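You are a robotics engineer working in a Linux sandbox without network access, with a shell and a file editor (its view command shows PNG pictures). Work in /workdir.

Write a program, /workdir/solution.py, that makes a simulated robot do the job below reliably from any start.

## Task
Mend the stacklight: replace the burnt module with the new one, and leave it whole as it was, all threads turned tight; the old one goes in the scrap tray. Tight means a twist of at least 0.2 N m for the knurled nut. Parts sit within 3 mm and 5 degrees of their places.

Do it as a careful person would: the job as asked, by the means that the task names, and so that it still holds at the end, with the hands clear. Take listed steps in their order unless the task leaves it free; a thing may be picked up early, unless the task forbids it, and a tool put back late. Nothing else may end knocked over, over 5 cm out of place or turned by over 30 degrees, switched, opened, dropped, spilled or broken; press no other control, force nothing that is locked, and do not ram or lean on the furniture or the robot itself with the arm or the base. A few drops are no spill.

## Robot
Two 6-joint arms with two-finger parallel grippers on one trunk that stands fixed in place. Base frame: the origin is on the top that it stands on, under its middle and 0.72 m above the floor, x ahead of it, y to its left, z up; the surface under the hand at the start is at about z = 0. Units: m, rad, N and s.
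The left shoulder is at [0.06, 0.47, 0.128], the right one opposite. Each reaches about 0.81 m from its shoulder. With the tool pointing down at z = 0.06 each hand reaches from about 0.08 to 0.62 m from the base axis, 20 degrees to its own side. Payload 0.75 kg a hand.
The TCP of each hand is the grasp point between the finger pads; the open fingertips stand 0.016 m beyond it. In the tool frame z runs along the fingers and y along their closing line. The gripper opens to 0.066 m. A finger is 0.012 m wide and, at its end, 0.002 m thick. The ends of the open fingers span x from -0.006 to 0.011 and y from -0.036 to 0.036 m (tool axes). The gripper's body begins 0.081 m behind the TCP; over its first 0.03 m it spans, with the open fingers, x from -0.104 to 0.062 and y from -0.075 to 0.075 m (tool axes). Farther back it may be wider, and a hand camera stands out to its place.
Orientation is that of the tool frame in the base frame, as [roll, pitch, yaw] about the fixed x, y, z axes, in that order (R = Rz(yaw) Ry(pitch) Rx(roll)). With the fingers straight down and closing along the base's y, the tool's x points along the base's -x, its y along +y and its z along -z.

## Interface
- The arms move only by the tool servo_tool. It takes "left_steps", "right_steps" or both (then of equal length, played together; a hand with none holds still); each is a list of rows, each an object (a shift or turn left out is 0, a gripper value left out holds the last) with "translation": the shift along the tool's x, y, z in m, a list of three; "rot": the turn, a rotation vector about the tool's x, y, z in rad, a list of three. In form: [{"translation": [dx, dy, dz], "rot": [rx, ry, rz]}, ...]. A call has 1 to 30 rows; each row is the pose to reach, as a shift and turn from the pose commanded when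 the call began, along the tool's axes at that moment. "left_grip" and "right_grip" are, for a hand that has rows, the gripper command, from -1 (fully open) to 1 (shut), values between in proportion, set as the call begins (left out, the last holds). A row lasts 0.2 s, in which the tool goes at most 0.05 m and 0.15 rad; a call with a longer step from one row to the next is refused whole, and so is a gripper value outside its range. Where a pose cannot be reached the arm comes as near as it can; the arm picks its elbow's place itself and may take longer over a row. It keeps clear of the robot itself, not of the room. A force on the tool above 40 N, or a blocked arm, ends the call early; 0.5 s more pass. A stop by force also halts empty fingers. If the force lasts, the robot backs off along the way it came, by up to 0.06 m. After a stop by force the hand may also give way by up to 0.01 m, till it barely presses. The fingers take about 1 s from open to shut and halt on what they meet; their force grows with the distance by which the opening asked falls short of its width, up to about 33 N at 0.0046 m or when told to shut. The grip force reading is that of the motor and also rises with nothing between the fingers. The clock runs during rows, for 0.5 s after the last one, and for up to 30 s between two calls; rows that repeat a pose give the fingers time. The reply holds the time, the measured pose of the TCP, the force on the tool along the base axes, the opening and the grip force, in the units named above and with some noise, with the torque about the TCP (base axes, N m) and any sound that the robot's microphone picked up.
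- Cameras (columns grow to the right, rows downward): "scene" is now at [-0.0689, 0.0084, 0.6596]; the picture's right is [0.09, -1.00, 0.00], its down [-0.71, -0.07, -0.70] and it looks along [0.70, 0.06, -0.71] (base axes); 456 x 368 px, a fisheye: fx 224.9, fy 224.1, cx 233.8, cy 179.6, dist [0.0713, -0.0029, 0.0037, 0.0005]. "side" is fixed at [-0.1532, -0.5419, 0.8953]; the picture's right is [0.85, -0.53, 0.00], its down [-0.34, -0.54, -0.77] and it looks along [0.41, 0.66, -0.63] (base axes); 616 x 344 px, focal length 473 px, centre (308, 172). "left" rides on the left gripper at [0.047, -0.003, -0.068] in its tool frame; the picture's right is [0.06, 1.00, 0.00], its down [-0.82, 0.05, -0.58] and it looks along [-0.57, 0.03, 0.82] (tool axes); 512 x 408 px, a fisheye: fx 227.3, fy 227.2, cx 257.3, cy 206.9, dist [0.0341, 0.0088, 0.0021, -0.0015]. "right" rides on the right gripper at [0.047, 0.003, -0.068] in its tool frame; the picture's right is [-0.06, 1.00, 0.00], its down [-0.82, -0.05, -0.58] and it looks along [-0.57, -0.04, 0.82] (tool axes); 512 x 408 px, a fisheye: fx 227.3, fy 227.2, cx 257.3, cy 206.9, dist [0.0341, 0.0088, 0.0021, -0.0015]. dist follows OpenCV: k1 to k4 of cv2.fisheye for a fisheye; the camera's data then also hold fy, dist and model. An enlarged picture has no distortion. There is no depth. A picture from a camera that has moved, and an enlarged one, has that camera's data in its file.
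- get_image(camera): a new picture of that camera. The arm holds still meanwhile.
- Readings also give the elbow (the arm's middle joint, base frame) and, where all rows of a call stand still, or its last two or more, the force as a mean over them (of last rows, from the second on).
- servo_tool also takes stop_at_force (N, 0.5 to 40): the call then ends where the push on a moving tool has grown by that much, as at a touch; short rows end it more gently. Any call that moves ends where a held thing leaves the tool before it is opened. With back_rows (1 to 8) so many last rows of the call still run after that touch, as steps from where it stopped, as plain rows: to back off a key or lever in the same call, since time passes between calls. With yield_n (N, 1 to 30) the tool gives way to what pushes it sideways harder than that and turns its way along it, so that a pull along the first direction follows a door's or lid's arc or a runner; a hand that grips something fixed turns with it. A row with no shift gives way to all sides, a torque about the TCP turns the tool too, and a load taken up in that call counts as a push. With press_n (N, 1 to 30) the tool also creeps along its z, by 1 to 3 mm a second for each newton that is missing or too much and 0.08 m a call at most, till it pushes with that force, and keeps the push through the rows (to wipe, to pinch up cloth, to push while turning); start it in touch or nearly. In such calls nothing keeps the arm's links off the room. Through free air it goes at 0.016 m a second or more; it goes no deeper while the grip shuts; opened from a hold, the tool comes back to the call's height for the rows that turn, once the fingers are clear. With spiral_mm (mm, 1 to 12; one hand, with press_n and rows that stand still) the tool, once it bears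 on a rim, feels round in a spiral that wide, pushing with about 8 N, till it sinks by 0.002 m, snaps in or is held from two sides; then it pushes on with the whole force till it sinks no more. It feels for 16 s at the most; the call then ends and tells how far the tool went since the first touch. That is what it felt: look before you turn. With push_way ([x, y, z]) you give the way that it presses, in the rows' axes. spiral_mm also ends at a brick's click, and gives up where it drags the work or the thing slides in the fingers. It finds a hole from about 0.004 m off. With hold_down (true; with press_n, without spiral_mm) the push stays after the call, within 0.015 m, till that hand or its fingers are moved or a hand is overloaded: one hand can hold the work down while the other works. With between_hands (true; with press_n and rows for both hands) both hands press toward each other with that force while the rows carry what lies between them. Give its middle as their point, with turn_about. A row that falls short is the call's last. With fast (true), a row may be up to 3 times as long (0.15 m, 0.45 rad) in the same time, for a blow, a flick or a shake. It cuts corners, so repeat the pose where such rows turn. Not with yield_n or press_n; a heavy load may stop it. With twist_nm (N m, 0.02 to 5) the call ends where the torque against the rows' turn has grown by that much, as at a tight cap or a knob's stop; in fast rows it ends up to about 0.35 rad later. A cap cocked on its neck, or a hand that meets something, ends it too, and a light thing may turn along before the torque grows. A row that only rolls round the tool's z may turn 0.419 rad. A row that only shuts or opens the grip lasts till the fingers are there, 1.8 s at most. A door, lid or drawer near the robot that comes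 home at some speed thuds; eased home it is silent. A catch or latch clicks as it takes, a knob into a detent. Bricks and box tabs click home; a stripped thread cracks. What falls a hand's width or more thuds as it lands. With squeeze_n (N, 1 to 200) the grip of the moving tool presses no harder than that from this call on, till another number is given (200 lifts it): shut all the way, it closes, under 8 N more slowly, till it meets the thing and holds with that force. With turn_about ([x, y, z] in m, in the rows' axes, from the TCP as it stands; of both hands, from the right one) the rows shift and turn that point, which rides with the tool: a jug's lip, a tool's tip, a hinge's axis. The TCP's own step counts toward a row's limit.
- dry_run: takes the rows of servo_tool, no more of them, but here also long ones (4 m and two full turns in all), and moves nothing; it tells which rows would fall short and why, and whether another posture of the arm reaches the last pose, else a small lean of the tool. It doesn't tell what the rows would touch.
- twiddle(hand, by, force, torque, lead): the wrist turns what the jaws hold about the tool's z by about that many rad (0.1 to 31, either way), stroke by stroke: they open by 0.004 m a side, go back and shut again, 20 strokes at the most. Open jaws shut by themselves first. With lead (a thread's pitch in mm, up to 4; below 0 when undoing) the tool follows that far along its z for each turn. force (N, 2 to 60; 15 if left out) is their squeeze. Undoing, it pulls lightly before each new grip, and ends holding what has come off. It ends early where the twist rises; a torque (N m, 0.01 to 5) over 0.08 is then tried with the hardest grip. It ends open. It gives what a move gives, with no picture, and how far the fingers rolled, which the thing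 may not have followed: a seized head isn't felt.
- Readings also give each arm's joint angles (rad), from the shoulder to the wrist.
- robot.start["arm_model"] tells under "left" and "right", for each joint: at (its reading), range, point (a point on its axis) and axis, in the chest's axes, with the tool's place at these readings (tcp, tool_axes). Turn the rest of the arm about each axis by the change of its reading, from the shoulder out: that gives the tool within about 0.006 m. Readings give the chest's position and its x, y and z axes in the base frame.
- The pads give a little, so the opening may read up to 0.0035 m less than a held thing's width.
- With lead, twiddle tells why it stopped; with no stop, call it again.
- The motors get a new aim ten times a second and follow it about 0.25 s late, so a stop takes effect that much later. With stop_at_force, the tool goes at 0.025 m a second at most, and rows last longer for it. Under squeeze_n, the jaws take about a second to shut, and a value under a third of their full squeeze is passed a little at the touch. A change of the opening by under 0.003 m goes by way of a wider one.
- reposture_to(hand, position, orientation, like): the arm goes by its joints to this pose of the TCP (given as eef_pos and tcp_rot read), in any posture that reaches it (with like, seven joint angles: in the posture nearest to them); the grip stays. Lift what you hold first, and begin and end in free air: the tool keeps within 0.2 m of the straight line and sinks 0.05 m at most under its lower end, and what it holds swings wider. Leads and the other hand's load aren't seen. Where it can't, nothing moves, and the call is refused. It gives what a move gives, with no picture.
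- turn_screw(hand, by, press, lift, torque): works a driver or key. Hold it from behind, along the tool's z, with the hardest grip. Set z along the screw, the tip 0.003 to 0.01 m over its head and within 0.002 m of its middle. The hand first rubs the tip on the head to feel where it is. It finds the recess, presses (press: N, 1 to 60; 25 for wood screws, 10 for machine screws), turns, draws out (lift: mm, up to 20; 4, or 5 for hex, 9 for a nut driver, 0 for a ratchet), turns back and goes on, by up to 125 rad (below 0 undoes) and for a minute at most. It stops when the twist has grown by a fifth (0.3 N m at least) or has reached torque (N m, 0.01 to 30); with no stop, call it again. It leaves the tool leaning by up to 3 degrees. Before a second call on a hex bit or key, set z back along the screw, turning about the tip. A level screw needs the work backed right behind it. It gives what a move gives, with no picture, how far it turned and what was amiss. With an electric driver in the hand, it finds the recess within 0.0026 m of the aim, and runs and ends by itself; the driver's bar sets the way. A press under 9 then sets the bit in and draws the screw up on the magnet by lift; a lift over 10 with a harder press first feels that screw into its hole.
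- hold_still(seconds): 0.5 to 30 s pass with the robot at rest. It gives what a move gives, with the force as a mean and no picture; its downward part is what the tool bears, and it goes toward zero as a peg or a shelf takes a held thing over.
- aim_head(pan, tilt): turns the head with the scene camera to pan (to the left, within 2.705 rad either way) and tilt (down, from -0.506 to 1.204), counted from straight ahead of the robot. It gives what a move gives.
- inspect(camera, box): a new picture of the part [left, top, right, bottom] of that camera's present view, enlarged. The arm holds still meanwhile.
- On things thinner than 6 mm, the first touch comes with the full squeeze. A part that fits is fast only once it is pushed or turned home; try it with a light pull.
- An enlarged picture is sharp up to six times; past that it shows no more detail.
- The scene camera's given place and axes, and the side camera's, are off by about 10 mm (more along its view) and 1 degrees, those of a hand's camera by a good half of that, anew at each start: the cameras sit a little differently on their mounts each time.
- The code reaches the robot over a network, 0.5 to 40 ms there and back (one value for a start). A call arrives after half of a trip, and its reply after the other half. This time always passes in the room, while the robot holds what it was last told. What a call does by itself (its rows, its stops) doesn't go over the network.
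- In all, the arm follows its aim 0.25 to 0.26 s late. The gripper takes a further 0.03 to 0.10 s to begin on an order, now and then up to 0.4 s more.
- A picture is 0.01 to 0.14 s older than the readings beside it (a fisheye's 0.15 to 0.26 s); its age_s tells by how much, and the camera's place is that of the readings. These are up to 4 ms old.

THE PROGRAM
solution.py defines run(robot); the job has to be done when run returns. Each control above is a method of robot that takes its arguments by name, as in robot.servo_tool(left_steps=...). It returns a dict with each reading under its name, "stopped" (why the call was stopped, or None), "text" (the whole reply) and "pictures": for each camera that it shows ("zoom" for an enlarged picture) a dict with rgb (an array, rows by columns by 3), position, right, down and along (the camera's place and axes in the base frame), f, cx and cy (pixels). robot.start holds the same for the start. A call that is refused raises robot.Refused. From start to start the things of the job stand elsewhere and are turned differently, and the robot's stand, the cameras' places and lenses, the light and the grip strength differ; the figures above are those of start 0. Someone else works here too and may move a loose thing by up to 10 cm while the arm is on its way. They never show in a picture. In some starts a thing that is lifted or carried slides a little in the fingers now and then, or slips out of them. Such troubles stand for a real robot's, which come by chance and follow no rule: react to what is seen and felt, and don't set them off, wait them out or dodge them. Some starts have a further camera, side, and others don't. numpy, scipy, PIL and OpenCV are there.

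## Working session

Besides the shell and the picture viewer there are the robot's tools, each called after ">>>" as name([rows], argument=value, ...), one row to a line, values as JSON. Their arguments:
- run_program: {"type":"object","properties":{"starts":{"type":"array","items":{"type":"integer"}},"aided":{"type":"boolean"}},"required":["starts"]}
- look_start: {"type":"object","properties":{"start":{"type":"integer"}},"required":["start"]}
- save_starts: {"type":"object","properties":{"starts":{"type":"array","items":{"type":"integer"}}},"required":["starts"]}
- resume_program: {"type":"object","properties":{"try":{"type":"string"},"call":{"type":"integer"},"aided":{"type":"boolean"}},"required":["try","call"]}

Start 0 reads:
t: 0.0
left_eef_pos: [0.3085, 0.2831, 0.3717]
left_tcp_rot: [3.133, -0.009, -3.141]
left_force: [0.2, 0.0, 0.9]
left_torque: [-0.02, 0.01, 0.02]
left_grip_width: 0.0663
left_grasp_force: 0.0
left_joint angles: [0.646, -0.037, 0.0, 1.115, 0.0, 2.073, 0.644]
left_elbow: [0.0978, 0.4394, 0.4302]
right_eef_pos: [0.3006, -0.4703, 0.325]
right_tcp_rot: [-3.14, -0.012, 3.14]
right_force: [-0.7, 0.4, -0.4]
right_torque: [0.0, 0.03, 0.0]
right_grip_width: 0.0661
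right_grasp_force: 0.0
right_joint angles: [0.0, -0.333, 0.0, 1.587, -0.002, 1.901, 0.0]
right_elbow: [0.0176, -0.4694, 0.431]
chest position: [0.0, -0.0002, 0.128]
chest axes: [[1.0, 0.0, 0.0], [0.0, 1.0, 0.0], [0.0, 0.0, 1.0]]
head pan, tilt: [0.093, 0.794]
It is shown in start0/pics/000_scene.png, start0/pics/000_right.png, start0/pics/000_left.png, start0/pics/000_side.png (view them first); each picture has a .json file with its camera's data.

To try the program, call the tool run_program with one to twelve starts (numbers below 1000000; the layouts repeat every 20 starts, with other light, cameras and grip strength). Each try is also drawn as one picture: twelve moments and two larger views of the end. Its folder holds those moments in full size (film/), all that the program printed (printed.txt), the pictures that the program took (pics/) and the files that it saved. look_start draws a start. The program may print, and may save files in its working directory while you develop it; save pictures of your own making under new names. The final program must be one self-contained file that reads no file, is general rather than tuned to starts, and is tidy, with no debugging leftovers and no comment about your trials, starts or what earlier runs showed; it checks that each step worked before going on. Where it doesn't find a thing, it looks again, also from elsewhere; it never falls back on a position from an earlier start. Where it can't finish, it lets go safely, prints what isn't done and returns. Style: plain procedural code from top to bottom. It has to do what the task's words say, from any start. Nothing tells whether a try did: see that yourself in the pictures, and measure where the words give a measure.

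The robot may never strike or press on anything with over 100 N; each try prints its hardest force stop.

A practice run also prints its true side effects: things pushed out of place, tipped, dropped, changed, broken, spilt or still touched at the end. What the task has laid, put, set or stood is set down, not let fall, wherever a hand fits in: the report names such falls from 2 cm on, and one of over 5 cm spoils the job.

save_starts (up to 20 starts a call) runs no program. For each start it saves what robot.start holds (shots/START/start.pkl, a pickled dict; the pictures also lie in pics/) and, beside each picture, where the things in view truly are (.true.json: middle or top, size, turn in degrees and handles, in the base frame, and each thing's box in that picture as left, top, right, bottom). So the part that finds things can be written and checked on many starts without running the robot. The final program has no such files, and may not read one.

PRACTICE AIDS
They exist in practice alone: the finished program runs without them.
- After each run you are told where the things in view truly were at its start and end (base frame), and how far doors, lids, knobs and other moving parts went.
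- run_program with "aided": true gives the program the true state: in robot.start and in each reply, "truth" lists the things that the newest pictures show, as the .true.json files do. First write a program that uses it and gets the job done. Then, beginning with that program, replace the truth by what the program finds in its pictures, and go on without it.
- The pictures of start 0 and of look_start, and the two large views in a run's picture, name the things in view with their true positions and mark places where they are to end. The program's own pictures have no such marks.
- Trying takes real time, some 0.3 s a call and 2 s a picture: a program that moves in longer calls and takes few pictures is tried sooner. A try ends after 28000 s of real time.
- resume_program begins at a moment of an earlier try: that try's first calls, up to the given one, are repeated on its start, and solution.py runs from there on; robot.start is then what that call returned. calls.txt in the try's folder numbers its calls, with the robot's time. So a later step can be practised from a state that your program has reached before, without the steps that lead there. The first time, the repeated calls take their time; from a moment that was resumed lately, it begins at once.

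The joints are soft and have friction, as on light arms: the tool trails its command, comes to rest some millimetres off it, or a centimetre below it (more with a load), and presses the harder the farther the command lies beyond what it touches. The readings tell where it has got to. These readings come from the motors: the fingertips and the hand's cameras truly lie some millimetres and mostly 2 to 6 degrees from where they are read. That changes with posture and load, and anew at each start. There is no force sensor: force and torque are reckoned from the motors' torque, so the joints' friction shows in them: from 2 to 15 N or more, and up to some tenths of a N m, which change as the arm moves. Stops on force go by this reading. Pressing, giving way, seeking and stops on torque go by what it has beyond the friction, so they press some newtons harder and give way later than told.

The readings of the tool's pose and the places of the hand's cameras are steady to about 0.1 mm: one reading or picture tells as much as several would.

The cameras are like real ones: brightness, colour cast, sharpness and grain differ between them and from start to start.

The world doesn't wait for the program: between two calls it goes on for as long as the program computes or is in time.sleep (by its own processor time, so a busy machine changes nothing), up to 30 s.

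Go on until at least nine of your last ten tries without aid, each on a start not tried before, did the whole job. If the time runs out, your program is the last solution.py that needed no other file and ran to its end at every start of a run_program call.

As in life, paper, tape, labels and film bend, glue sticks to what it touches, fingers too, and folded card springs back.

```bash
cd /workdir; ls -laR . | head -50; for f in start0/pics/*.json; do echo $f; cat $f; echo; done; nproc; free -g; python3 -c "import cv2, scipy, numpy; print(cv2.__version__, scipy.__version__, numpy.__version__)"
```

```text
.:
total 16
drwxr-xr-x  4 agent agent 4096 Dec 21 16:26 .
drwxr-xr-x 22 root  root  4096 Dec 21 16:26 ..
drwxr-xr-x  2 agent agent 4096 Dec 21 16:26 pics
drwxr-xr-x  3 agent agent 4096 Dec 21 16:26 start0

./pics:
total 8
drwxr-xr-x 2 agent agent 4096 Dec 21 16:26 .
drwxr-xr-x 4 agent agent 4096 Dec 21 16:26 ..

./start0:
total 12
drwxr-xr-x 3 agent agent 4096 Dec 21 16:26 .
drwxr-xr-x 4 agent agent 4096 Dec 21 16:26 ..
drwxr-xr-x 2 agent agent 4096 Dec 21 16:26 pics

./start0/pics:
total 1088
drwxr-xr-x 2 agent agent   4096 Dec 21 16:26 .
drwxr-xr-x 3 agent agent   4096 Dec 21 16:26 ..
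-rw-r--r-- 1 agent agent    271 Jan  1  1970 000_left.json
-rw-r--r-- 1 agent agent 265946 Jan  1  1970 000_left.png
-rw-r--r-- 1 agent agent    275 Jan  1  1970 000_right.json
-rw-r--r-- 1 agent agent 276896 Jan  1  1970 000_right.png
-rw-r--r-- 1 agent agent    275 Jan  1  1970 000_scene.json
-rw-r--r-- 1 agent agent 254768 Jan  1  1970 000_scene.png
-rw-r--r-- 1 agent agent    199 Jan  1  1970 000_side.json
-rw-r--r-- 1 agent agent 283368 Jan  1  1970 000_side.png
start0/pics/000_left.json
{"position": [0.2613, 0.28, 0.4405], "right": [-0.0586, 0.9983, 0.0086], "down": [0.8223, 0.0433, 0.5674], "along": [0.5661, 0.0403, -0.8234], "f": 227.3, "cx": 257.3, "cy": 206.9, "fy": 227.2, "dist": [0.0341, 0.0088, 0.0021, -0.0015], "model": "fisheye", "age_s": 0.22}
start0/pics/000_right.json
{"position": [0.2547, -0.4677, 0.3937], "right": [0.0637, 0.998, -0.0029], "down": [0.8238, -0.051, 0.5645], "along": [0.5632, -0.0383, -0.8254], "f": 227.3, "cx": 257.3, "cy": 206.9, "fy": 227.2, "dist": [0.0341, 0.0088, 0.0021, -0.0015], "model": "fisheye", "age_s": 0.164}
start0/pics/000_scene.json
{"position": [-0.0689, 0.0084, 0.6596], "right": [0.0919, -0.9958, 0.0], "down": [-0.7097, -0.0655, -0.7015], "along": [0.6985, 0.0644, -0.7127], "f": 224.9, "cx": 233.8, "cy": 179.6, "fy": 224.1, "dist": [0.0713, -0.0029, 0.0037, 0.0005], "model": "fisheye", "age_s": 0.228}
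start0/pics/000_side.json
{"position": [-0.1532, -0.5419, 0.8953], "right": [0.8457, -0.5336, 0.0], "down": [-0.3375, -0.535, -0.7745], "along": [0.4133, 0.6551, -0.6325], "f": 472.6, "cx": 308.0, "cy": 172.0, "age_s": 0.052}
2
               total        used        free      shared  buff/cache   available
Mem:               3           0           3           0           0           3
Swap:              0           0           0
4.12.0 1.16.1 2.3.5
```

View /workdir/start0/pics/000_scene.png

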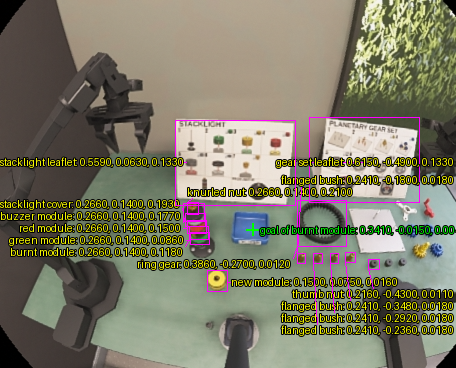

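View /workdir/start0/pics/000_side.png

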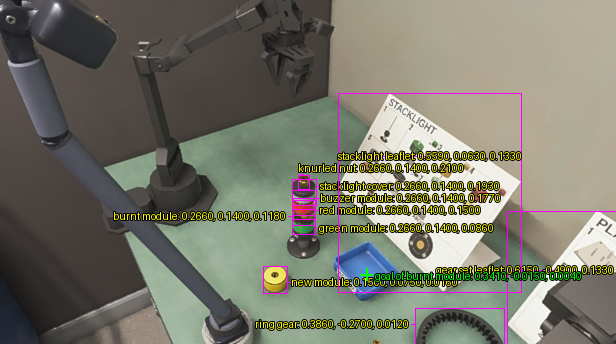

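View /workdir/start0/pics/000_left.png

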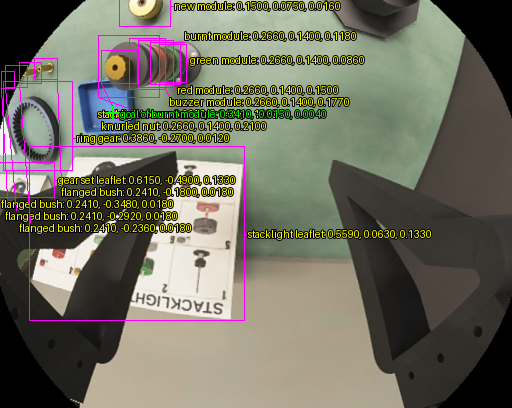

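View /workdir/start0/pics/000_right.png

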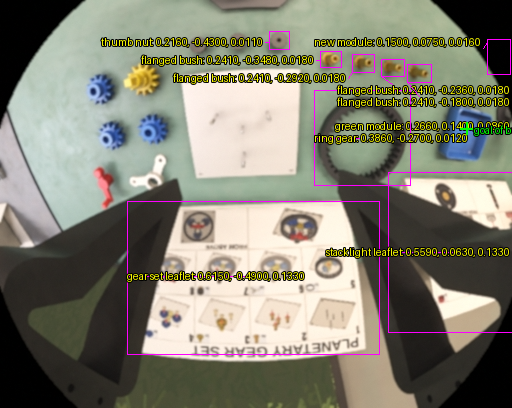

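>>> save_starts(starts=[0,1,2,3,4,5,6,7,8,9,10,11,12,13,14,15,16,17,18,19])

```text
shots/0: start.pkl, pics/000_scene.true.json, pics/000_right.true.json, pics/000_left.true.json, pics/000_side.true.json
shots/1: start.pkl, pics/000_scene.true.json, pics/000_right.true.json, pics/000_left.true.json, pics/000_side.true.json
shots/2: start.pkl, pics/000_scene.true.json, pics/000_right.true.json, pics/000_left.true.json, pics/000_side.true.json
shots/3: start.pkl, pics/000_scene.true.json, pics/000_right.true.json, pics/000_left.true.json, pics/000_side.true.json
shots/4: start.pkl, pics/000_scene.true.json, pics/000_right.true.json, pics/000_left.true.json, pics/000_side.true.json
shots/5: start.pkl, pics/000_scene.true.json, pics/000_right.true.json, pics/000_left.true.json, pics/000_side.true.json
shots/6: start.pkl, pics/000_scene.true.json, pics/000_right.true.json, pics/000_left.true.json, pics/000_side.true.json
shots/7: start.pkl, pics/000_scene.true.json, pics/000_right.true.json, pics/000_left.true.json, pics/000_side.true.json
shots/8: start.pkl, pics/000_scene.true.json, pics/000_right.true.json, pics/000_left.true.json, pics/000_side.true.json
shots/9: start.pkl, pics/000_scene.true.json, pics/000_right.true.json, pics/000_left.true.json, pics/000_side.true.json
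shots/10: start.pkl, pics/000_scene.true.json, pics/000_right.true.json, pics/000_left.true.json, pics/000_side.true.json
shots/11: start.pkl, pics/000_scene.true.json, pics/000_right.true.json, pics/000_left.true.json, pics/000_side.true.json
shots/12: start.pkl, pics/000_scene.true.json, pics/000_right.true.json, pics/000_left.true.json, pics/000_side.true.json
shots/13: start.pkl, pics/000_scene.true.json, pics/000_right.true.json, pics/000_left.true.json, pics/000_side.true.json
shots/14: start.pkl, pics/000_scene.true.json, pics/000_right.true.json, pics/000_left.true.json, pics/000_side.true.json
shots/15: start.pkl, pics/000_scene.true.json, pics/000_right.true.json, pics/000_left.true.json, pics/000_side.true.json
shots/16: start.pkl, pics/000_scene.true.json, pics/000_right.true.json, pics/000_left.true.json, pics/000_side.true.json
shots/17: start.pkl, pics/000_scene.true.json, pics/000_right.true.json, pics/000_left.true.json, pics/000_side.true.json
shots/18: start.pkl, pics/000_scene.true.json, pics/000_right.true.json, pics/000_left.true.json, pics/000_side.true.json
shots/19: start.pkl, pics/000_scene.true.json, pics/000_right.true.json, pics/000_left.true.json, pics/000_side.true.json
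```

```bash
cd /workdir; ls -R shots/0; cat shots/0/pics/000_scene.true.json; echo; python3 -c "
import pickle
s=pickle.load(open('shots/0/start.pkl','rb'))
for k,v in s.items():
    if k=='pictures':
        for c,p in v.items(): print(c,{a:(b if a!='rgb' else b.shape) for a,b in p.items()})
    else: print(k,':',v)
"
```

```text
shots/0:
pics
start.pkl

shots/0/pics:
000_left.json
000_left.png
000_left.true.json
000_right.json
000_right.png
000_right.true.json
000_scene.json
000_scene.png
000_scene.true.json
000_side.json
000_side.png
000_side.true.json
{"time_s": 0.0, "things": [{"name": "green module", "centre": [0.266, 0.14, 0.086], "size": [0.054, 0.054, 0.032], "yaw": -90.0, "tilt": 0, "foot_top_z": [0.07, 0.102], "box": [190, 232, 209, 244]}, {"name": "new module", "centre": [0.15, 0.075, 0.016], "size": [0.054, 0.054, 0.032], "yaw": 59.0, "tilt": 0, "foot_top_z": [0.0, 0.032], "box": [207, 270, 227, 291]}, {"name": "red module", "centre": [0.266, 0.14, 0.15], "size": [0.054, 0.054, 0.032], "yaw": -90.0, "tilt": 0, "foot_top_z": [0.134, 0.166], "box": [187, 220, 206, 233]}, {"name": "buzzer module", "centre": [0.266, 0.14, 0.177], "size": [0.054, 0.054, 0.022], "yaw": -90.0, "tilt": 0, "foot_top_z": [0.166, 0.188], "box": [185, 213, 205, 226]}, {"name": "stacklight cover", "centre": [0.266, 0.14, 0.193], "size": [0.054, 0.054, 0.011], "yaw": -90.0, "tilt": 0, "foot_top_z": [0.188, 0.199], "box": [183, 203, 204, 221]}, {"name": "knurled nut", "centre": [0.266, 0.14, 0.21], "size": [0.026, 0.026, 0.022], "yaw": -90.0, "tilt": 0, "foot_top_z": [0.199, 0.221], "box": [187, 202, 198, 214]}, {"name": "burnt module", "centre": [0.266, 0.14, 0.118], "size": [0.054, 0.054, 0.032], "yaw": -90.0, "tilt": 0, "foot_top_z": [0.102, 0.134], "box": [189, 226, 208, 239]}, {"name":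 "scrap tray", "top": [0.341, -0.015, 0.004], "size": [0.112, 0.102], "yaw": -90.0}, {"name": "thumb nut", "centre": [0.216, -0.43, 0.011], "size": [0.026, 0.026, 0.022], "yaw": -90.0, "tilt": 0, "foot_top_z": [0.0, 0.022], "box": [368, 259, 379, 269]}, {"name": "flanged bush", "centre": [0.241, -0.348, 0.018], "size": [0.023, 0.023, 0.036], "yaw": -90.0, "tilt": 0, "foot_top_z": [0.0, 0.036], "box": [345, 252, 355, 262]}, {"name": "flanged bush", "centre": [0.241, -0.292, 0.018], "size": [0.023, 0.023, 0.036], "yaw": -90.0, "tilt": 0, "foot_top_z": [0.0, 0.036], "box": [330, 253, 338, 263]}, {"name": "ring gear", "centre": [0.386, -0.27, 0.012], "size": [0.174, 0.171, 0.024], "yaw": -90.0, "tilt": 0, "foot_top_z": [0.0, 0.024], "box": [297, 200, 346, 246]}, {"name": "gear set leaflet", "centre": [0.615, -0.49, 0.133], "size": [0.42, 0.193, 0.265], "yaw": -90.0, "tilt": 0, "foot_top_z": [0.0, 0.265], "box": [309, 117, 419, 202]}, {"name": "flanged bush", "centre": [0.241, -0.236, 0.018], "size": [0.023, 0.023, 0.036], "yaw": -90.0, "tilt": 0, "foot_top_z": [0.0, 0.036], "box": [313, 253, 322, 263]}, {"name": "flanged bush", "centre": [0.241, -0.18, 0.018], "size": [0.023, 0.023, 0.036], "yaw": -90.0, "tilt": 0, "foot_top_z": [0.0, 0.036], "box": [297, 253, 305, 263]}, {"name": "stacklight leaflet", "centre": [0.559, 0.063, 0.133], "size": [0.42, 0.193, 0.265], "yaw": -90.0, "tilt": 0, "foot_top_z": [0.0, 0.265], "box": [175, 120, 295, 205]}]}
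stopped : None
text : t: 0.0
left_eef_pos: [0.3085, 0.2831, 0.3717]
left_tcp_rot: [3.133, -0.009, -3.141]
left_force: [0.2, 0.0, 0.9]
left_torque: [-0.02, 0.01, 0.02]
left_grip_width: 0.0663
left_grasp_force: 0.0
left_joint angles: [0.646, -0.037, 0.0, 1.115, 0.0, 2.073, 0.644]
left_elbow: [0.0978, 0.4394, 0.4302]
right_eef_pos: [0.3006, -0.4703, 0.325]
right_tcp_rot: [-3.14, -0.012, 3.14]
right_force: [-0.7, 0.4, -0.4]
right_torque: [0.0, 0.03, 0.0]
right_grip_width: 0.0661
right_grasp_force: 0.0
right_joint angles: [0.0, -0.333, 0.0, 1.587, -0.002, 1.901, 0.0]
right_elbow: [0.0176, -0.4694, 0.431]
chest position: [0.0, -0.0002, 0.128]
chest axes: [[1.0, 0.0, 0.0], [0.0, 1.0, 0.0], [0.0, 0.0, 1.0]]
head pan, tilt: [0.093, 0.794]
t : 0.0
left_eef_pos : [0.3085, 0.2831, 0.3717]
left_tcp_rot : [3.133, -0.009, -3.141]
left_force : [0.2, 0.0, 0.9]
left_torque : [-0.02, 0.01, 0.02]
left_grip_width : 0.0663
left_grasp_force : 0.0
left_joint angles : [0.646, -0.037, 0.0, 1.115, 0.0, 2.073, 0.644]
left_elbow : [0.0978, 0.4394, 0.4302]
right_eef_pos : [0.3006, -0.4703, 0.325]
right_tcp_rot : [-3.14, -0.012, 3.14]
right_force : [-0.7, 0.4, -0.4]
right_torque : [0.0, 0.03, 0.0]
right_grip_width : 0.0661
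right_grasp_force : 0.0
right_joint angles : [0.0, -0.333, 0.0, 1.587, -0.002, 1.901, 0.0]
right_elbow : [0.0176, -0.4694, 0.431]
chest position : [0.0, -0.0002, 0.128]
chest axes : [[1.0, 0.0, 0.0], [0.0, 1.0, 0.0], [0.0, 0.0, 1.0]]
head pan, tilt : [0.093, 0.794]
scene {'position': array([-0.0689,  0.0084,  0.6596]), 'right': array([ 0.0919, -0.9958,  0.    ]), 'down': array([-0.7097, -0.0655, -0.7015]), 'along': array([ 0.6985,  0.0644, -0.7127]), 'f': 224.9, 'cx': 233.8, 'cy': 179.6, 'fy': 224.1, 'dist': array([ 0.0713, -0.0029,  0.0037,  0.0005]), 'model': 'fisheye', 'age_s': 0.228, 'rgb': (368, 456, 3)}
right {'position': array([ 0.2547, -0.4677,  0.3937]), 'right': array([ 0.0637,  0.998 , -0.0029]), 'down': array([ 0.8238, -0.051 ,  0.5645]), 'along': array([ 0.5632, -0.0383, -0.8254]), 'f': 227.3, 'cx': 257.3, 'cy': 206.9, 'fy': 227.2, 'dist': array([ 0.0341,  0.0088,  0.0021, -0.0015]), 'model': 'fisheye', 'age_s': 0.164, 'rgb': (408, 512, 3)}
left {'position': array([0.2613, 0.28  , 0.4405]), 'right': array([-0.0586,  0.9983,  0.0086]), 'down': array([0.8223, 0.0433, 0.5674]), 'along': array([ 0.5661,  0.0403, -0.8234]), 'f': 227.3, 'cx': 257.3, 'cy': 206.9, 'fy': 227.2, 'dist': array([ 0.0341,  0.0088,  0.0021, -0.0015]), 'model': 'fisheye', 'age_s': 0.22, 'rgb': (408, 512, 3)}
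side {'position': array([-0.1532, -0.5419,  0.8953]), 'right': array([ 0.8457, -0.5336,  0.    ]), 'down': array([-0.3375, -0.535 , -0.7745]), 'along': array([ 0.4133,  0.6551, -0.6325]), 'f': 472.6, 'cx': 308.0, 'cy': 172.0, 'age_s': 0.052, 'rgb': (344, 616, 3)}
arm_model : {'left': {'at': [0.64525, -0.03613, 0.0, 1.11596, -0.0007, 2.07397, 0.64403], 'range': [[-3.05433, 3.05433], [-1.81514, 1.22173], [0.0, 0.0], [0.03491, 3.10669], [-3.05433, 3.05433], [-1.8326, 2.19911], [-3.05433, 3.05433]], 'point': [[0.06, 0.47, -0.048], [0.06, 0.47, 0.0], [0.06, 0.47, 0.0], [0.0989, 0.4407, 0.302], [0.2398, 0.3346, 0.3963], [0.3103, 0.2816, 0.4434], [0.3093, 0.2824, 0.3387]], 'axis': [[0.0, 0.0, -1.0], [0.6014, 0.7989, 0.0], [0.0, 0.0, 0.0], [0.6014, 0.7989, 0.0], [-0.7046, 0.5304, -0.4714], [0.6011, 0.7991, 0.0007], [0.0095, -0.0079, 0.9999]], 'slides': [False, False, False, False, False, False, False], 'tcp': [0.3085, 0.2832, 0.2437], 'tool_axes': [[-1.0, 0.0001, 0.0087], [0.0001, 1.0, 0.0079], [-0.0087, 0.0079, -0.9999]]}, 'right': {'at': [-0.00017, -0.33318, 0.0, 1.58685, -0.00227, 1.90084, 0.00087], 'range': [[-3.05433, 3.05433], [-1.81514, 1.22173], [0.0, 0.0], [0.03491, 3.10669], [-3.05433, 3.05433], [-1.8326, 2.19911], [-3.05433, 3.05433]], 'point': [[0.06, -0.47, -0.048], [0.06, -0.47, 0.0], [0.06, -0.47, 0.0], [0.0181, -0.47, 0.303], [0.2082, -0.47, 0.3654], [0.3032, -0.47, 0.3966], [0.3018, -0.4703, 0.2919]], 'axis': [[0.0, 0.0, 1.0], [0.0001, 1.0, 0.0], [0.0, 0.0, 0.0], [0.0001, 1.0, 0.0], [0.9501, -0.0001, 0.3119], [0.0008, 1.0, -0.0022], [-0.0128, -0.0022, -0.9999]], 'slides': [False, False, False, False, False, False, False], 'tcp': [0.3007, -0.4705, 0.1969], 'tool_axes': [[-0.9999, 0.0025, 0.012], [0.0024, 1.0, -0.0022], [-0.012, -0.0022, -0.9999]]}}
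```

```bash
cd /workdir; mkdir -p dev; python3 -c "
import pickle,json,glob
import numpy as np
for i in range(20):
    s=pickle.load(open(f'shots/{i}/start.pkl','rb'))
    th={}
    for f in glob.glob(f'shots/{i}/pics/*.true.json'):
        for t in json.load(open(f))['things']:
            th[t['name']]=t
    print('---',i,list(s['pictures']),'L',s['left_eef_pos'],'R',s['right_eef_pos'],'chest',s['chest position'],'head',s['head pan, tilt'], s['pictures']['scene']['position'])
    for n,t in sorted(th.items(),key=lambda kv:(kv[1].get('centre',kv[1].get('top'))[2])):
        if any(w in n for w in ['module','stack','knurled','scrap']):
            print('   ',n,t.get('centre',t.get('top')),t['size'],t['yaw'])
    print('    others:',[n for n in th if not any(w in n for w in ['module','stack','knurled','scrap'])])
"
```

```text
--- 0 ['scene', 'right', 'left', 'side'] L [0.3085, 0.2831, 0.3717] R [0.3006, -0.4703, 0.325] chest [0.0, -0.0002, 0.128] head [0.093, 0.794] [-0.0689  0.0084  0.6596]
    scrap tray [0.341, -0.015, 0.004] [0.112, 0.102] -90.0
    new module [0.15, 0.075, 0.016] [0.054, 0.054, 0.032] 59.0
    green module [0.266, 0.14, 0.086] [0.054, 0.054, 0.032] -90.0
    burnt module [0.266, 0.14, 0.118] [0.054, 0.054, 0.032] -90.0
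    stacklight leaflet [0.559, 0.063, 0.133] [0.42, 0.193, 0.265] -90.0
    red module [0.266, 0.14, 0.15] [0.054, 0.054, 0.032] -90.0
    buzzer module [0.266, 0.14, 0.177] [0.054, 0.054, 0.022] -90.0
    stacklight cover [0.266, 0.14, 0.193] [0.054, 0.054, 0.011] -90.0
    knurled nut [0.266, 0.14, 0.21] [0.026, 0.026, 0.022] -90.0
    others: ['thumb nut', 'flanged bush', 'ring gear', 'gear set leaflet']
--- 1 ['scene', 'right', 'left', 'side'] L [0.3028, 0.3359, 0.372] R [0.3007, -0.4701, 0.3252] chest [0.0001, 0.0, 0.1282] head [0.391, 1.183] [-0.1019  0.024   0.6291]
    new module [0.301, 0.299, 0.016] [0.054, 0.054, 0.032] -46.0
    scrap tray [0.341, 0.085, 0.018] [0.12, 0.11, 0.035] -90.0
    green module [0.266, 0.24, 0.086] [0.054, 0.054, 0.032] -90.0
    burnt module [0.266, 0.24, 0.118] [0.054, 0.054, 0.032] -90.0
    stacklight leaflet [0.58, 0.278, 0.133] [0.42, 0.193, 0.265] -88.0
    red module [0.266, 0.24, 0.15] [0.054, 0.054, 0.032] -90.0
    buzzer module [0.266, 0.24, 0.177] [0.054, 0.054, 0.022] -90.0
    stacklight cover [0.266, 0.24, 0.193] [0.054, 0.054, 0.011] -90.0
    knurled nut [0.266, 0.24, 0.21] [0.026, 0.026, 0.022] -90.0
    others: ['thumb nut', 'flanged bush', 'gear set leaflet', 'ring gear']
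--- 2 ['scene', 'right', 'left', 'side'] L [0.2932, 0.299, 0.3719] R [0.3004, -0.4696, 0.3251] chest [-0.0001, 0.0, 0.1278] head [0.693, 1.068] [-0.1042  0.0463  0.6369]
    scrap tray [0.192, -0.009, 0.004] [0.112, 0.102] 148.0
    new module [0.322, 0.098, 0.016] [0.054, 0.054, 0.032] 20.0
    green module [0.266, 0.14, 0.086] [0.054, 0.054, 0.032] -90.0
    burnt module [0.266, 0.14, 0.118] [0.054, 0.054, 0.032] -90.0
    stacklight leaflet [0.568, 0.115, 0.133] [0.42, 0.193, 0.265] -77.0
    red module [0.266, 0.14, 0.15] [0.054, 0.054, 0.032] -90.0
    buzzer module [0.266, 0.14, 0.177] [0.054, 0.054, 0.022] -90.0
    stacklight cover [0.266, 0.14, 0.193] [0.054, 0.054, 0.011] -90.0
    knurled nut [0.266, 0.14, 0.21] [0.026, 0.026, 0.022] -90.0
    others: ['thumb nut', 'flanged bush', 'ring gear', 'gear set leaflet']
--- 3 ['scene', 'right', 'left', 'side'] L [0.2803, 0.3113, 0.3716] R [0.3007, -0.4702, 0.3252] chest [0.0001, -0.0, 0.128] head [-0.368, 1.042] [-0.0904 -0.0269  0.6389]
    scrap tray [0.274, -0.011, 0.004] [0.112, 0.102] 11.0
    new module [0.118, 0.053, 0.016] [0.054, 0.054, 0.032] 31.0
    green module [0.266, 0.14, 0.086] [0.054, 0.054, 0.032] -90.0
    burnt module [0.266, 0.14, 0.118] [0.054, 0.054, 0.032] -90.0
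    stacklight leaflet [0.473, 0.12, 0.133] [0.42, 0.193, 0.265] -86.0
    red module [0.266, 0.14, 0.15] [0.054, 0.054, 0.032] -90.0
    buzzer module [0.266, 0.14, 0.177] [0.054, 0.054, 0.022] -90.0
    stacklight cover [0.266, 0.14, 0.193] [0.054, 0.054, 0.011] -90.0
    knurled nut [0.266, 0.14, 0.21] [0.026, 0.026, 0.022] -90.0
    others: ['thumb nut', 'flanged bush', 'ring gear', 'gear set leaflet']
--- 4 ['scene', 'right', 'left', 'side'] L [0.3109, 0.2811, 0.3716] R [0.3004, -0.4696, 0.3248] chest [-0.0001, 0.0001, 0.1279] head [0.63, 1.201] [-0.1104  0.0361  0.6281]
    scrap tray [0.341, -0.015, 0.004] [0.112, 0.102] -90.0
    new module [0.21, 0.098, 0.016] [0.054, 0.054, 0.032] 39.0
    green module [0.266, 0.14, 0.086] [0.054, 0.054, 0.032] -90.0
    burnt module [0.266, 0.14, 0.118] [0.054, 0.054, 0.032] -90.0
    stacklight leaflet [0.571, 0.11, 0.133] [0.42, 0.193, 0.265] -82.0
    red module [0.266, 0.14, 0.15] [0.054, 0.054, 0.032] -90.0
    buzzer module [0.266, 0.14, 0.177] [0.054, 0.054, 0.022] -90.0
    stacklight cover [0.266, 0.14, 0.193] [0.054, 0.054, 0.011] -90.0
    knurled nut [0.266, 0.14, 0.21] [0.026, 0.026, 0.022] -90.0
    others: ['thumb nut', 'flanged bush', 'ring gear', 'gear set leaflet']
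--- 5 ['scene', 'right', 'left', 'side'] L [0.2865, 0.3057, 0.3715] R [0.3006, -0.4703, 0.3249] chest [0.0, 0.0, 0.1279] head [0.11, 0.894] [-0.0752  0.0093  0.6508]
    new module [0.17, 0.055, 0.016] [0.054, 0.054, 0.032] 20.0
    scrap tray [0.317, 0.122, 0.018] [0.12, 0.11, 0.035] 180.0
    green module [0.266, 0.24, 0.086] [0.054, 0.054, 0.032] -90.0
    burnt module [0.266, 0.24, 0.118] [0.054, 0.054, 0.032] -90.0
    stacklight leaflet [0.546, 0.359, 0.133] [0.42, 0.193, 0.265] -96.0
    red module [0.266, 0.24, 0.15] [0.054, 0.054, 0.032] -90.0
    buzzer module [0.266, 0.24, 0.177] [0.054, 0.054, 0.022] -90.0
    stacklight cover [0.266, 0.24, 0.193] [0.054, 0.054, 0.011] -90.0
    knurled nut [0.266, 0.24, 0.21] [0.026, 0.026, 0.022] -90.0
    others: ['thumb nut', 'flanged bush', 'gear set leaflet', 'ring gear']
--- 6 ['scene', 'right', 'left', 'side'] L [0.2688, 0.2305, 0.3713] R [0.3004, -0.4701, 0.3252] chest [0.0, 0.0001, 0.1279] head [-0.363, 1.201] [-0.1026 -0.0218  0.6281]
    scrap tray [0.341, -0.015, 0.004] [0.112, 0.102] -90.0
    new module [0.289, 0.237, 0.016] [0.054, 0.054, 0.032] 167.0
    green module [0.266, 0.14, 0.086] [0.054, 0.054, 0.032] -90.0
    burnt module [0.266, 0.14, 0.118] [0.054, 0.054, 0.032] -90.0
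    stacklight leaflet [0.53, 0.2, 0.133] [0.42, 0.193, 0.265] -96.0
    red module [0.266, 0.14, 0.15] [0.054, 0.054, 0.032] -90.0
    buzzer module [0.266, 0.14, 0.177] [0.054, 0.054, 0.022] -90.0
    stacklight cover [0.266, 0.14, 0.193] [0.054, 0.054, 0.011] -90.0
    knurled nut [0.266, 0.14, 0.21] [0.026, 0.026, 0.022] -90.0
    others: ['thumb nut', 'flanged bush', 'ring gear', 'gear set leaflet']
--- 7 ['scene', 'right', 'left', 'side'] L [0.2689, 0.2301, 0.3711] R [0.3007, -0.4693, 0.3254] chest [0.0001, -0.0, 0.1279] head [0.52, 1.201] [-0.1067  0.0305  0.6281]
    scrap tray [0.341, -0.015, 0.004] [0.112, 0.102] -90.0
    new module [0.17, 0.174, 0.016] [0.054, 0.054, 0.032] -106.0
    green module [0.266, 0.14, 0.086] [0.054, 0.054, 0.032] -90.0
    burnt module [0.266, 0.14, 0.118] [0.054, 0.054, 0.032] -90.0
    stacklight leaflet [0.548, 0.085, 0.133] [0.42, 0.193, 0.265] -87.0
    red module [0.266, 0.14, 0.15] [0.054, 0.054, 0.032] -90.0
    buzzer module [0.266, 0.14, 0.177] [0.054, 0.054, 0.022] -90.0
    stacklight cover [0.266, 0.14, 0.193] [0.054, 0.054, 0.011] -90.0
    knurled nut [0.266, 0.14, 0.21] [0.026, 0.026, 0.022] -90.0
    others: ['thumb nut', 'flanged bush', 'ring gear', 'gear set leaflet']
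--- 8 ['scene', 'right', 'left', 'side'] L [0.241, 0.3423, 0.3723] R [0.3006, -0.4706, 0.3254] chest [-0.0, 0.0, 0.128] head [0.232, 1.201] [-0.1003  0.0141  0.6282]
    scrap tray [0.391, 0.085, 0.004] [0.112, 0.102] -90.0
    new module [0.184, 0.086, 0.016] [0.054, 0.054, 0.032] -101.0
    green module [0.316, 0.24, 0.086] [0.054, 0.054, 0.032] -90.0
    burnt module [0.316, 0.24, 0.118] [0.054, 0.054, 0.032] -90.0
    red module [0.316, 0.24, 0.15] [0.054, 0.054, 0.032] -90.0
    buzzer module [0.316, 0.24, 0.177] [0.054, 0.054, 0.022] -90.0
    stacklight cover [0.316, 0.24, 0.193] [0.054, 0.054, 0.011] -90.0
    knurled nut [0.316, 0.24, 0.21] [0.026, 0.026, 0.022] -90.0
    others: ['thumb nut', 'flanged bush', 'socket', 'gear set leaflet']
--- 9 ['scene', 'right', 'left', 'side'] L [0.301, 0.47, 0.3646] R [0.2534, -0.1381, 0.3709] chest [-0.0, -0.0, 0.1279] head [-0.681, 0.803] [-0.0893 -0.0572  0.6587]
    new module [0.394, 0.034, 0.016] [0.054, 0.054, 0.032] 146.0
    scrap tray [0.258, -0.129, 0.018] [0.12, 0.11, 0.035] 88.0
    green module [0.316, -0.01, 0.086] [0.054, 0.054, 0.032] -90.0
    burnt module [0.316, -0.01, 0.118] [0.054, 0.054, 0.032] -90.0
    stacklight leaflet [0.593, -0.034, 0.133] [0.42, 0.193, 0.265] -77.0
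    red module [0.316, -0.01, 0.15] [0.054, 0.054, 0.032] -90.0
    buzzer module [0.316, -0.01, 0.177] [0.054, 0.054, 0.022] -90.0
    stacklight cover [0.316, -0.01, 0.193] [0.054, 0.054, 0.011] -90.0
    knurled nut [0.316, -0.01, 0.21] [0.026, 0.026, 0.022] -90.0
    others: ['socket', 'flanged bush']
--- 10 ['scene', 'right', 'left', 'side'] L [0.3125, 0.2778, 0.371] R [0.3006, -0.4702, 0.3251] chest [0.0001, 0.0001, 0.1282] head [0.763, 0.887] [-0.0979  0.0593  0.6514]
    scrap tray [0.292, -0.009, 0.004] [0.112, 0.102] -49.0
    new module [0.266, 0.197, 0.016] [0.054, 0.054, 0.032] -20.0
    green module [0.316, 0.14, 0.086] [0.054, 0.054, 0.032] -90.0
    burnt module [0.316, 0.14, 0.118] [0.054, 0.054, 0.032] -90.0
    stacklight leaflet [0.594, 0.132, 0.133] [0.42, 0.193, 0.265] -111.0
    red module [0.316, 0.14, 0.15] [0.054, 0.054, 0.032] -90.0
    buzzer module [0.316, 0.14, 0.177] [0.054, 0.054, 0.022] -90.0
    stacklight cover [0.316, 0.14, 0.193] [0.054, 0.054, 0.011] -90.0
    knurled nut [0.316, 0.14, 0.21] [0.026, 0.026, 0.022] -90.0
    others: ['thumb nut', 'flanged bush', 'ring gear', 'gear set leaflet']
--- 11 ['scene', 'right', 'left', 'side'] L [0.3011, 0.2907, 0.3717] R [0.3005, -0.4698, 0.3249] chest [0.0001, -0.0, 0.1281] head [-0.087, 0.567] [-0.0583 -0.0089  0.6816]
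    scrap tray [0.341, -0.015, 0.004] [0.112, 0.102] -90.0
    new module [0.404, 0.161, 0.016] [0.054, 0.054, 0.032] 88.0
    green module [0.266, 0.14, 0.086] [0.054, 0.054, 0.032] -90.0
    burnt module [0.266, 0.14, 0.118] [0.054, 0.054, 0.032] -90.0
    stacklight leaflet [0.586, 0.109, 0.133] [0.42, 0.193, 0.265] -91.0
    red module [0.266, 0.14, 0.15] [0.054, 0.054, 0.032] -90.0
    buzzer module [0.266, 0.14, 0.177] [0.054, 0.054, 0.022] -90.0
    stacklight cover [0.266, 0.14, 0.193] [0.054, 0.054, 0.011] -90.0
    knurled nut [0.266, 0.14, 0.21] [0.026, 0.026, 0.022] -90.0
    others: ['thumb nut', 'flanged bush', 'ring gear', 'gear set leaflet']
--- 12 ['scene', 'right', 'left', 'side'] L [0.3044, 0.2877, 0.3718] R [0.3007, -0.4696, 0.3249] chest [-0.0001, -0.0, 0.1281] head [-0.414, 0.881] [-0.0811 -0.0346  0.6519]
    scrap tray [0.341, -0.015, 0.004] [0.112, 0.102] -90.0
    new module [0.17, 0.109, 0.016] [0.054, 0.054, 0.032] -1.0
    green module [0.266, 0.14, 0.086] [0.054, 0.054, 0.032] -90.0
    burnt module [0.266, 0.14, 0.118] [0.054, 0.054, 0.032] -90.0
    stacklight leaflet [0.6, 0.126, 0.133] [0.42, 0.193, 0.265] -94.0
    red module [0.266, 0.14, 0.15] [0.054, 0.054, 0.032] -90.0
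    buzzer module [0.266, 0.14, 0.177] [0.054, 0.054, 0.022] -90.0
    stacklight cover [0.266, 0.14, 0.193] [0.054, 0.054, 0.011] -90.0
    knurled nut [0.266, 0.14, 0.21] [0.026, 0.026, 0.022] -90.0
    others: ['thumb nut', 'flanged bush', 'ring gear', 'gear set leaflet']
--- 13 ['scene', 'right', 'left', 'side'] L [0.2959, 0.2964, 0.3718] R [0.3004, -0.4697, 0.325] chest [0.0, 0.0001, 0.1278] head [0.333, 1.185] [-0.1007  0.0205  0.629 ]
    scrap tray [0.391, -0.015, 0.004] [0.112, 0.102] -90.0
    new module [0.265, 0.065, 0.016] [0.054, 0.054, 0.032] -127.0
    green module [0.316, 0.14, 0.086] [0.054, 0.054, 0.032] -90.0
    burnt module [0.316, 0.14, 0.118] [0.054, 0.054, 0.032] -90.0
    stacklight leaflet [0.578, 0.109, 0.133] [0.42, 0.193, 0.265] -87.0
    red module [0.316, 0.14, 0.15] [0.054, 0.054, 0.032] -90.0
    buzzer module [0.316, 0.14, 0.177] [0.054, 0.054, 0.022] -90.0
    stacklight cover [0.316, 0.14, 0.193] [0.054, 0.054, 0.011] -90.0
    knurled nut [0.316, 0.14, 0.21] [0.026, 0.026, 0.022] -90.0
    others: ['thumb nut', 'flanged bush', 'ring gear', 'gear set leaflet']
--- 14 ['scene', 'right', 'left', 'side'] L [0.3027, 0.2884, 0.3716] R [0.3006, -0.4698, 0.3252] chest [0.0002, 0.0001, 0.1279] head [0.124, 0.712] [-0.0649  0.0118  0.6672]
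    scrap tray [0.341, -0.015, 0.004] [0.112, 0.102] -90.0
    new module [0.206, 0.08, 0.016] [0.054, 0.054, 0.032] 126.0
    green module [0.266, 0.14, 0.086] [0.054, 0.054, 0.032] -90.0
    burnt module [0.266, 0.14, 0.118] [0.054, 0.054, 0.032] -90.0
    stacklight leaflet [0.544, 0.246, 0.133] [0.42, 0.193, 0.265] -98.0
    red module [0.266, 0.14, 0.15] [0.054, 0.054, 0.032] -90.0
    buzzer module [0.266, 0.14, 0.177] [0.054, 0.054, 0.022] -90.0
    stacklight cover [0.266, 0.14, 0.193] [0.054, 0.054, 0.011] -90.0
    knurled nut [0.266, 0.14, 0.21] [0.026, 0.026, 0.022] -90.0
    others: ['thumb nut', 'flanged bush', 'ring gear', 'gear set leaflet']
--- 15 ['scene', 'right', 'left', 'side'] L [0.2744, 0.3158, 0.3718] R [0.3005, -0.47, 0.3251] chest [0.0, 0.0, 0.1279] head [-0.108, 0.827] [-0.071  -0.0097  0.6565]
    new module [0.198, 0.198, 0.016] [0.054, 0.054, 0.032] -143.0
    scrap tray [0.325, 0.077, 0.018] [0.12, 0.11, 0.035] 4.0
    green module [0.266, 0.19, 0.086] [0.054, 0.054, 0.032] -90.0
    burnt module [0.266, 0.19, 0.118] [0.054, 0.054, 0.032] -90.0
    stacklight leaflet [0.52, 0.129, 0.133] [0.42, 0.193, 0.265] -90.0
    red module [0.266, 0.19, 0.15] [0.054, 0.054, 0.032] -90.0
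    buzzer module [0.266, 0.19, 0.177] [0.054, 0.054, 0.022] -90.0
    stacklight cover [0.266, 0.19, 0.193] [0.054, 0.054, 0.011] -90.0
    knurled nut [0.266, 0.19, 0.21] [0.026, 0.026, 0.022] -90.0
    others: ['thumb nut', 'flanged bush', 'gear set leaflet', 'ring gear']
--- 16 ['scene', 'right', 'left', 'side'] L [0.3087, 0.2829, 0.3717] R [0.3008, -0.4699, 0.325] chest [0.0001, 0.0, 0.1279] head [0.305, 1.101] [-0.0935  0.0211  0.6345]
    scrap tray [0.391, -0.015, 0.004] [0.112, 0.102] -90.0
    new module [0.225, -0.056, 0.016] [0.054, 0.054, 0.032] 43.0
    green module [0.316, 0.14, 0.086] [0.054, 0.054, 0.032] -90.0
    burnt module [0.316, 0.14, 0.118] [0.054, 0.054, 0.032] -90.0
    stacklight leaflet [0.584, 0.131, 0.133] [0.42, 0.193, 0.265] -93.0
    red module [0.316, 0.14, 0.15] [0.054, 0.054, 0.032] -90.0
    buzzer module [0.316, 0.14, 0.177] [0.054, 0.054, 0.022] -90.0
    stacklight cover [0.316, 0.14, 0.193] [0.054, 0.054, 0.011] -90.0
    knurled nut [0.316, 0.14, 0.21] [0.026, 0.026, 0.022] -90.0
    others: ['thumb nut', 'flanged bush', 'ring gear', 'gear set leaflet']
--- 17 ['scene', 'right', 'left', 'side'] L [0.2862, 0.3047, 0.3717] R [0.3004, -0.4702, 0.3251] chest [-0.0, 0.0001, 0.1281] head [-0.23, 0.953] [-0.0809 -0.0185  0.6459]
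    scrap tray [0.341, -0.015, 0.004] [0.112, 0.102] -90.0
    new module [0.164, 0.092, 0.016] [0.054, 0.054, 0.032] -70.0
    green module [0.266, 0.14, 0.086] [0.054, 0.054, 0.032] -90.0
    burnt module [0.266, 0.14, 0.118] [0.054, 0.054, 0.032] -90.0
    stacklight leaflet [0.554, 0.146, 0.133] [0.42, 0.193, 0.265] -103.0
    red module [0.266, 0.14, 0.15] [0.054, 0.054, 0.032] -90.0
    buzzer module [0.266, 0.14, 0.177] [0.054, 0.054, 0.022] -90.0
    stacklight cover [0.266, 0.14, 0.193] [0.054, 0.054, 0.011] -90.0
    knurled nut [0.266, 0.14, 0.21] [0.026, 0.026, 0.022] -90.0
    others: ['thumb nut', 'flanged bush', 'ring gear', 'gear set leaflet']
--- 18 ['scene', 'right', 'left', 'side'] L [0.3064, 0.2852, 0.3716] R [0.3009, -0.4704, 0.325] chest [0.0001, -0.0002, 0.1282] head [0.15, 0.791] [-0.0693  0.0137  0.6599]
    scrap tray [0.341, -0.015, 0.004] [0.112, 0.102] -90.0
    new module [0.131, 0.017, 0.016] [0.054, 0.054, 0.032] -179.0
    green module [0.266, 0.14, 0.086] [0.054, 0.054, 0.032] -90.0
    burnt module [0.266, 0.14, 0.118] [0.054, 0.054, 0.032] -90.0
    stacklight leaflet [0.562, 0.245, 0.133] [0.42, 0.193, 0.265] -89.0
    red module [0.266, 0.14, 0.15] [0.054, 0.054, 0.032] -90.0
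    buzzer module [0.266, 0.14, 0.177] [0.054, 0.054, 0.022] -90.0
    stacklight cover [0.266, 0.14, 0.193] [0.054, 0.054, 0.011] -90.0
    knurled nut [0.266, 0.14, 0.21] [0.026, 0.026, 0.022] -90.0
    others: ['thumb nut', 'flanged bush', 'ring gear', 'gear set leaflet']
--- 19 ['scene', 'right', 'left', 'side'] L [0.2602, 0.3284, 0.3944] R [0.3005, -0.4702, 0.3251] chest [0.0001, 0.0, 0.128] head [-0.206, 0.791] [-0.0703 -0.0188  0.6598]
    scrap tray [0.341, 0.035, 0.004] [0.112, 0.102] -90.0
    new module [0.181, -0.028, 0.016] [0.054, 0.054, 0.032] -177.0
    green module [0.266, 0.19, 0.086] [0.054, 0.054, 0.032] -90.0
    burnt module [0.266, 0.19, 0.118] [0.054, 0.054, 0.032] -90.0
    stacklight leaflet [0.558, 0.304, 0.133] [0.42, 0.193, 0.265] -78.0
    red module [0.266, 0.19, 0.15] [0.054, 0.054, 0.032] -90.0
    buzzer module [0.266, 0.19, 0.177] [0.054, 0.054, 0.022] -90.0
    stacklight cover [0.266, 0.19, 0.193] [0.054, 0.054, 0.011] -90.0
    knurled nut [0.266, 0.19, 0.21] [0.026, 0.026, 0.022] -90.0
    others: ['thumb nut', 'flanged bush', 'gear set leaflet', 'ring gear']
```

```bash
cd /workdir; python3 -c "
import pickle,cv2
import numpy as np
ims=[]
for i in range(20):
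    s=pickle.load(open(f'shots/{i}/start.pkl','rb'))
    im=s['pictures']['scene']['rgb'][:,:,::-1].copy()
    print(i,im.shape, s['pictures']['left']['rgb'].shape, s['pictures']['left']['f'])
    im=cv2.resize(im,(456,368))
    cv2.putText(im,str(i),(5,25),0,0.8,(0,255,255),2)
    ims.append(im)
for k in range(2):
    sub=ims[k*10:k*10+10]+[np.zeros_like(ims[0])]*2
    cv2.imwrite(f'dev/scenes{k}.png',np.vstack([np.hstack(sub[r*4:r*4+4]) for r in range(3)]))
"
```

```text
0 (368, 456, 3) (408, 512, 3) 227.3
1 (368, 456, 3) (408, 512, 3) 227.3
2 (368, 456, 3) (408, 512, 3) 227.3
3 (368, 456, 3) (408, 512, 3) 227.3
4 (368, 456, 3) (408, 512, 3) 227.3
5 (368, 456, 3) (408, 512, 3) 227.3
6 (368, 456, 3) (408, 512, 3) 227.3
7 (368, 456, 3) (408, 512, 3) 227.3
8 (368, 456, 3) (408, 512, 3) 227.3
9 (368, 456, 3) (408, 512, 3) 227.3
10 (368, 456, 3) (408, 512, 3) 227.3
11 (368, 456, 3) (408, 512, 3) 227.3
12 (368, 456, 3) (408, 512, 3) 227.3
13 (368, 456, 3) (408, 512, 3) 227.3
14 (368, 456, 3) (408, 512, 3) 227.3
15 (368, 456, 3) (408, 512, 3) 227.3
16 (368, 456, 3) (408, 512, 3) 227.3
17 (368, 456, 3) (408, 512, 3) 227.3
18 (368, 456, 3) (408, 512, 3) 227.3
19 (368, 456, 3) (408, 512, 3) 227.3
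```

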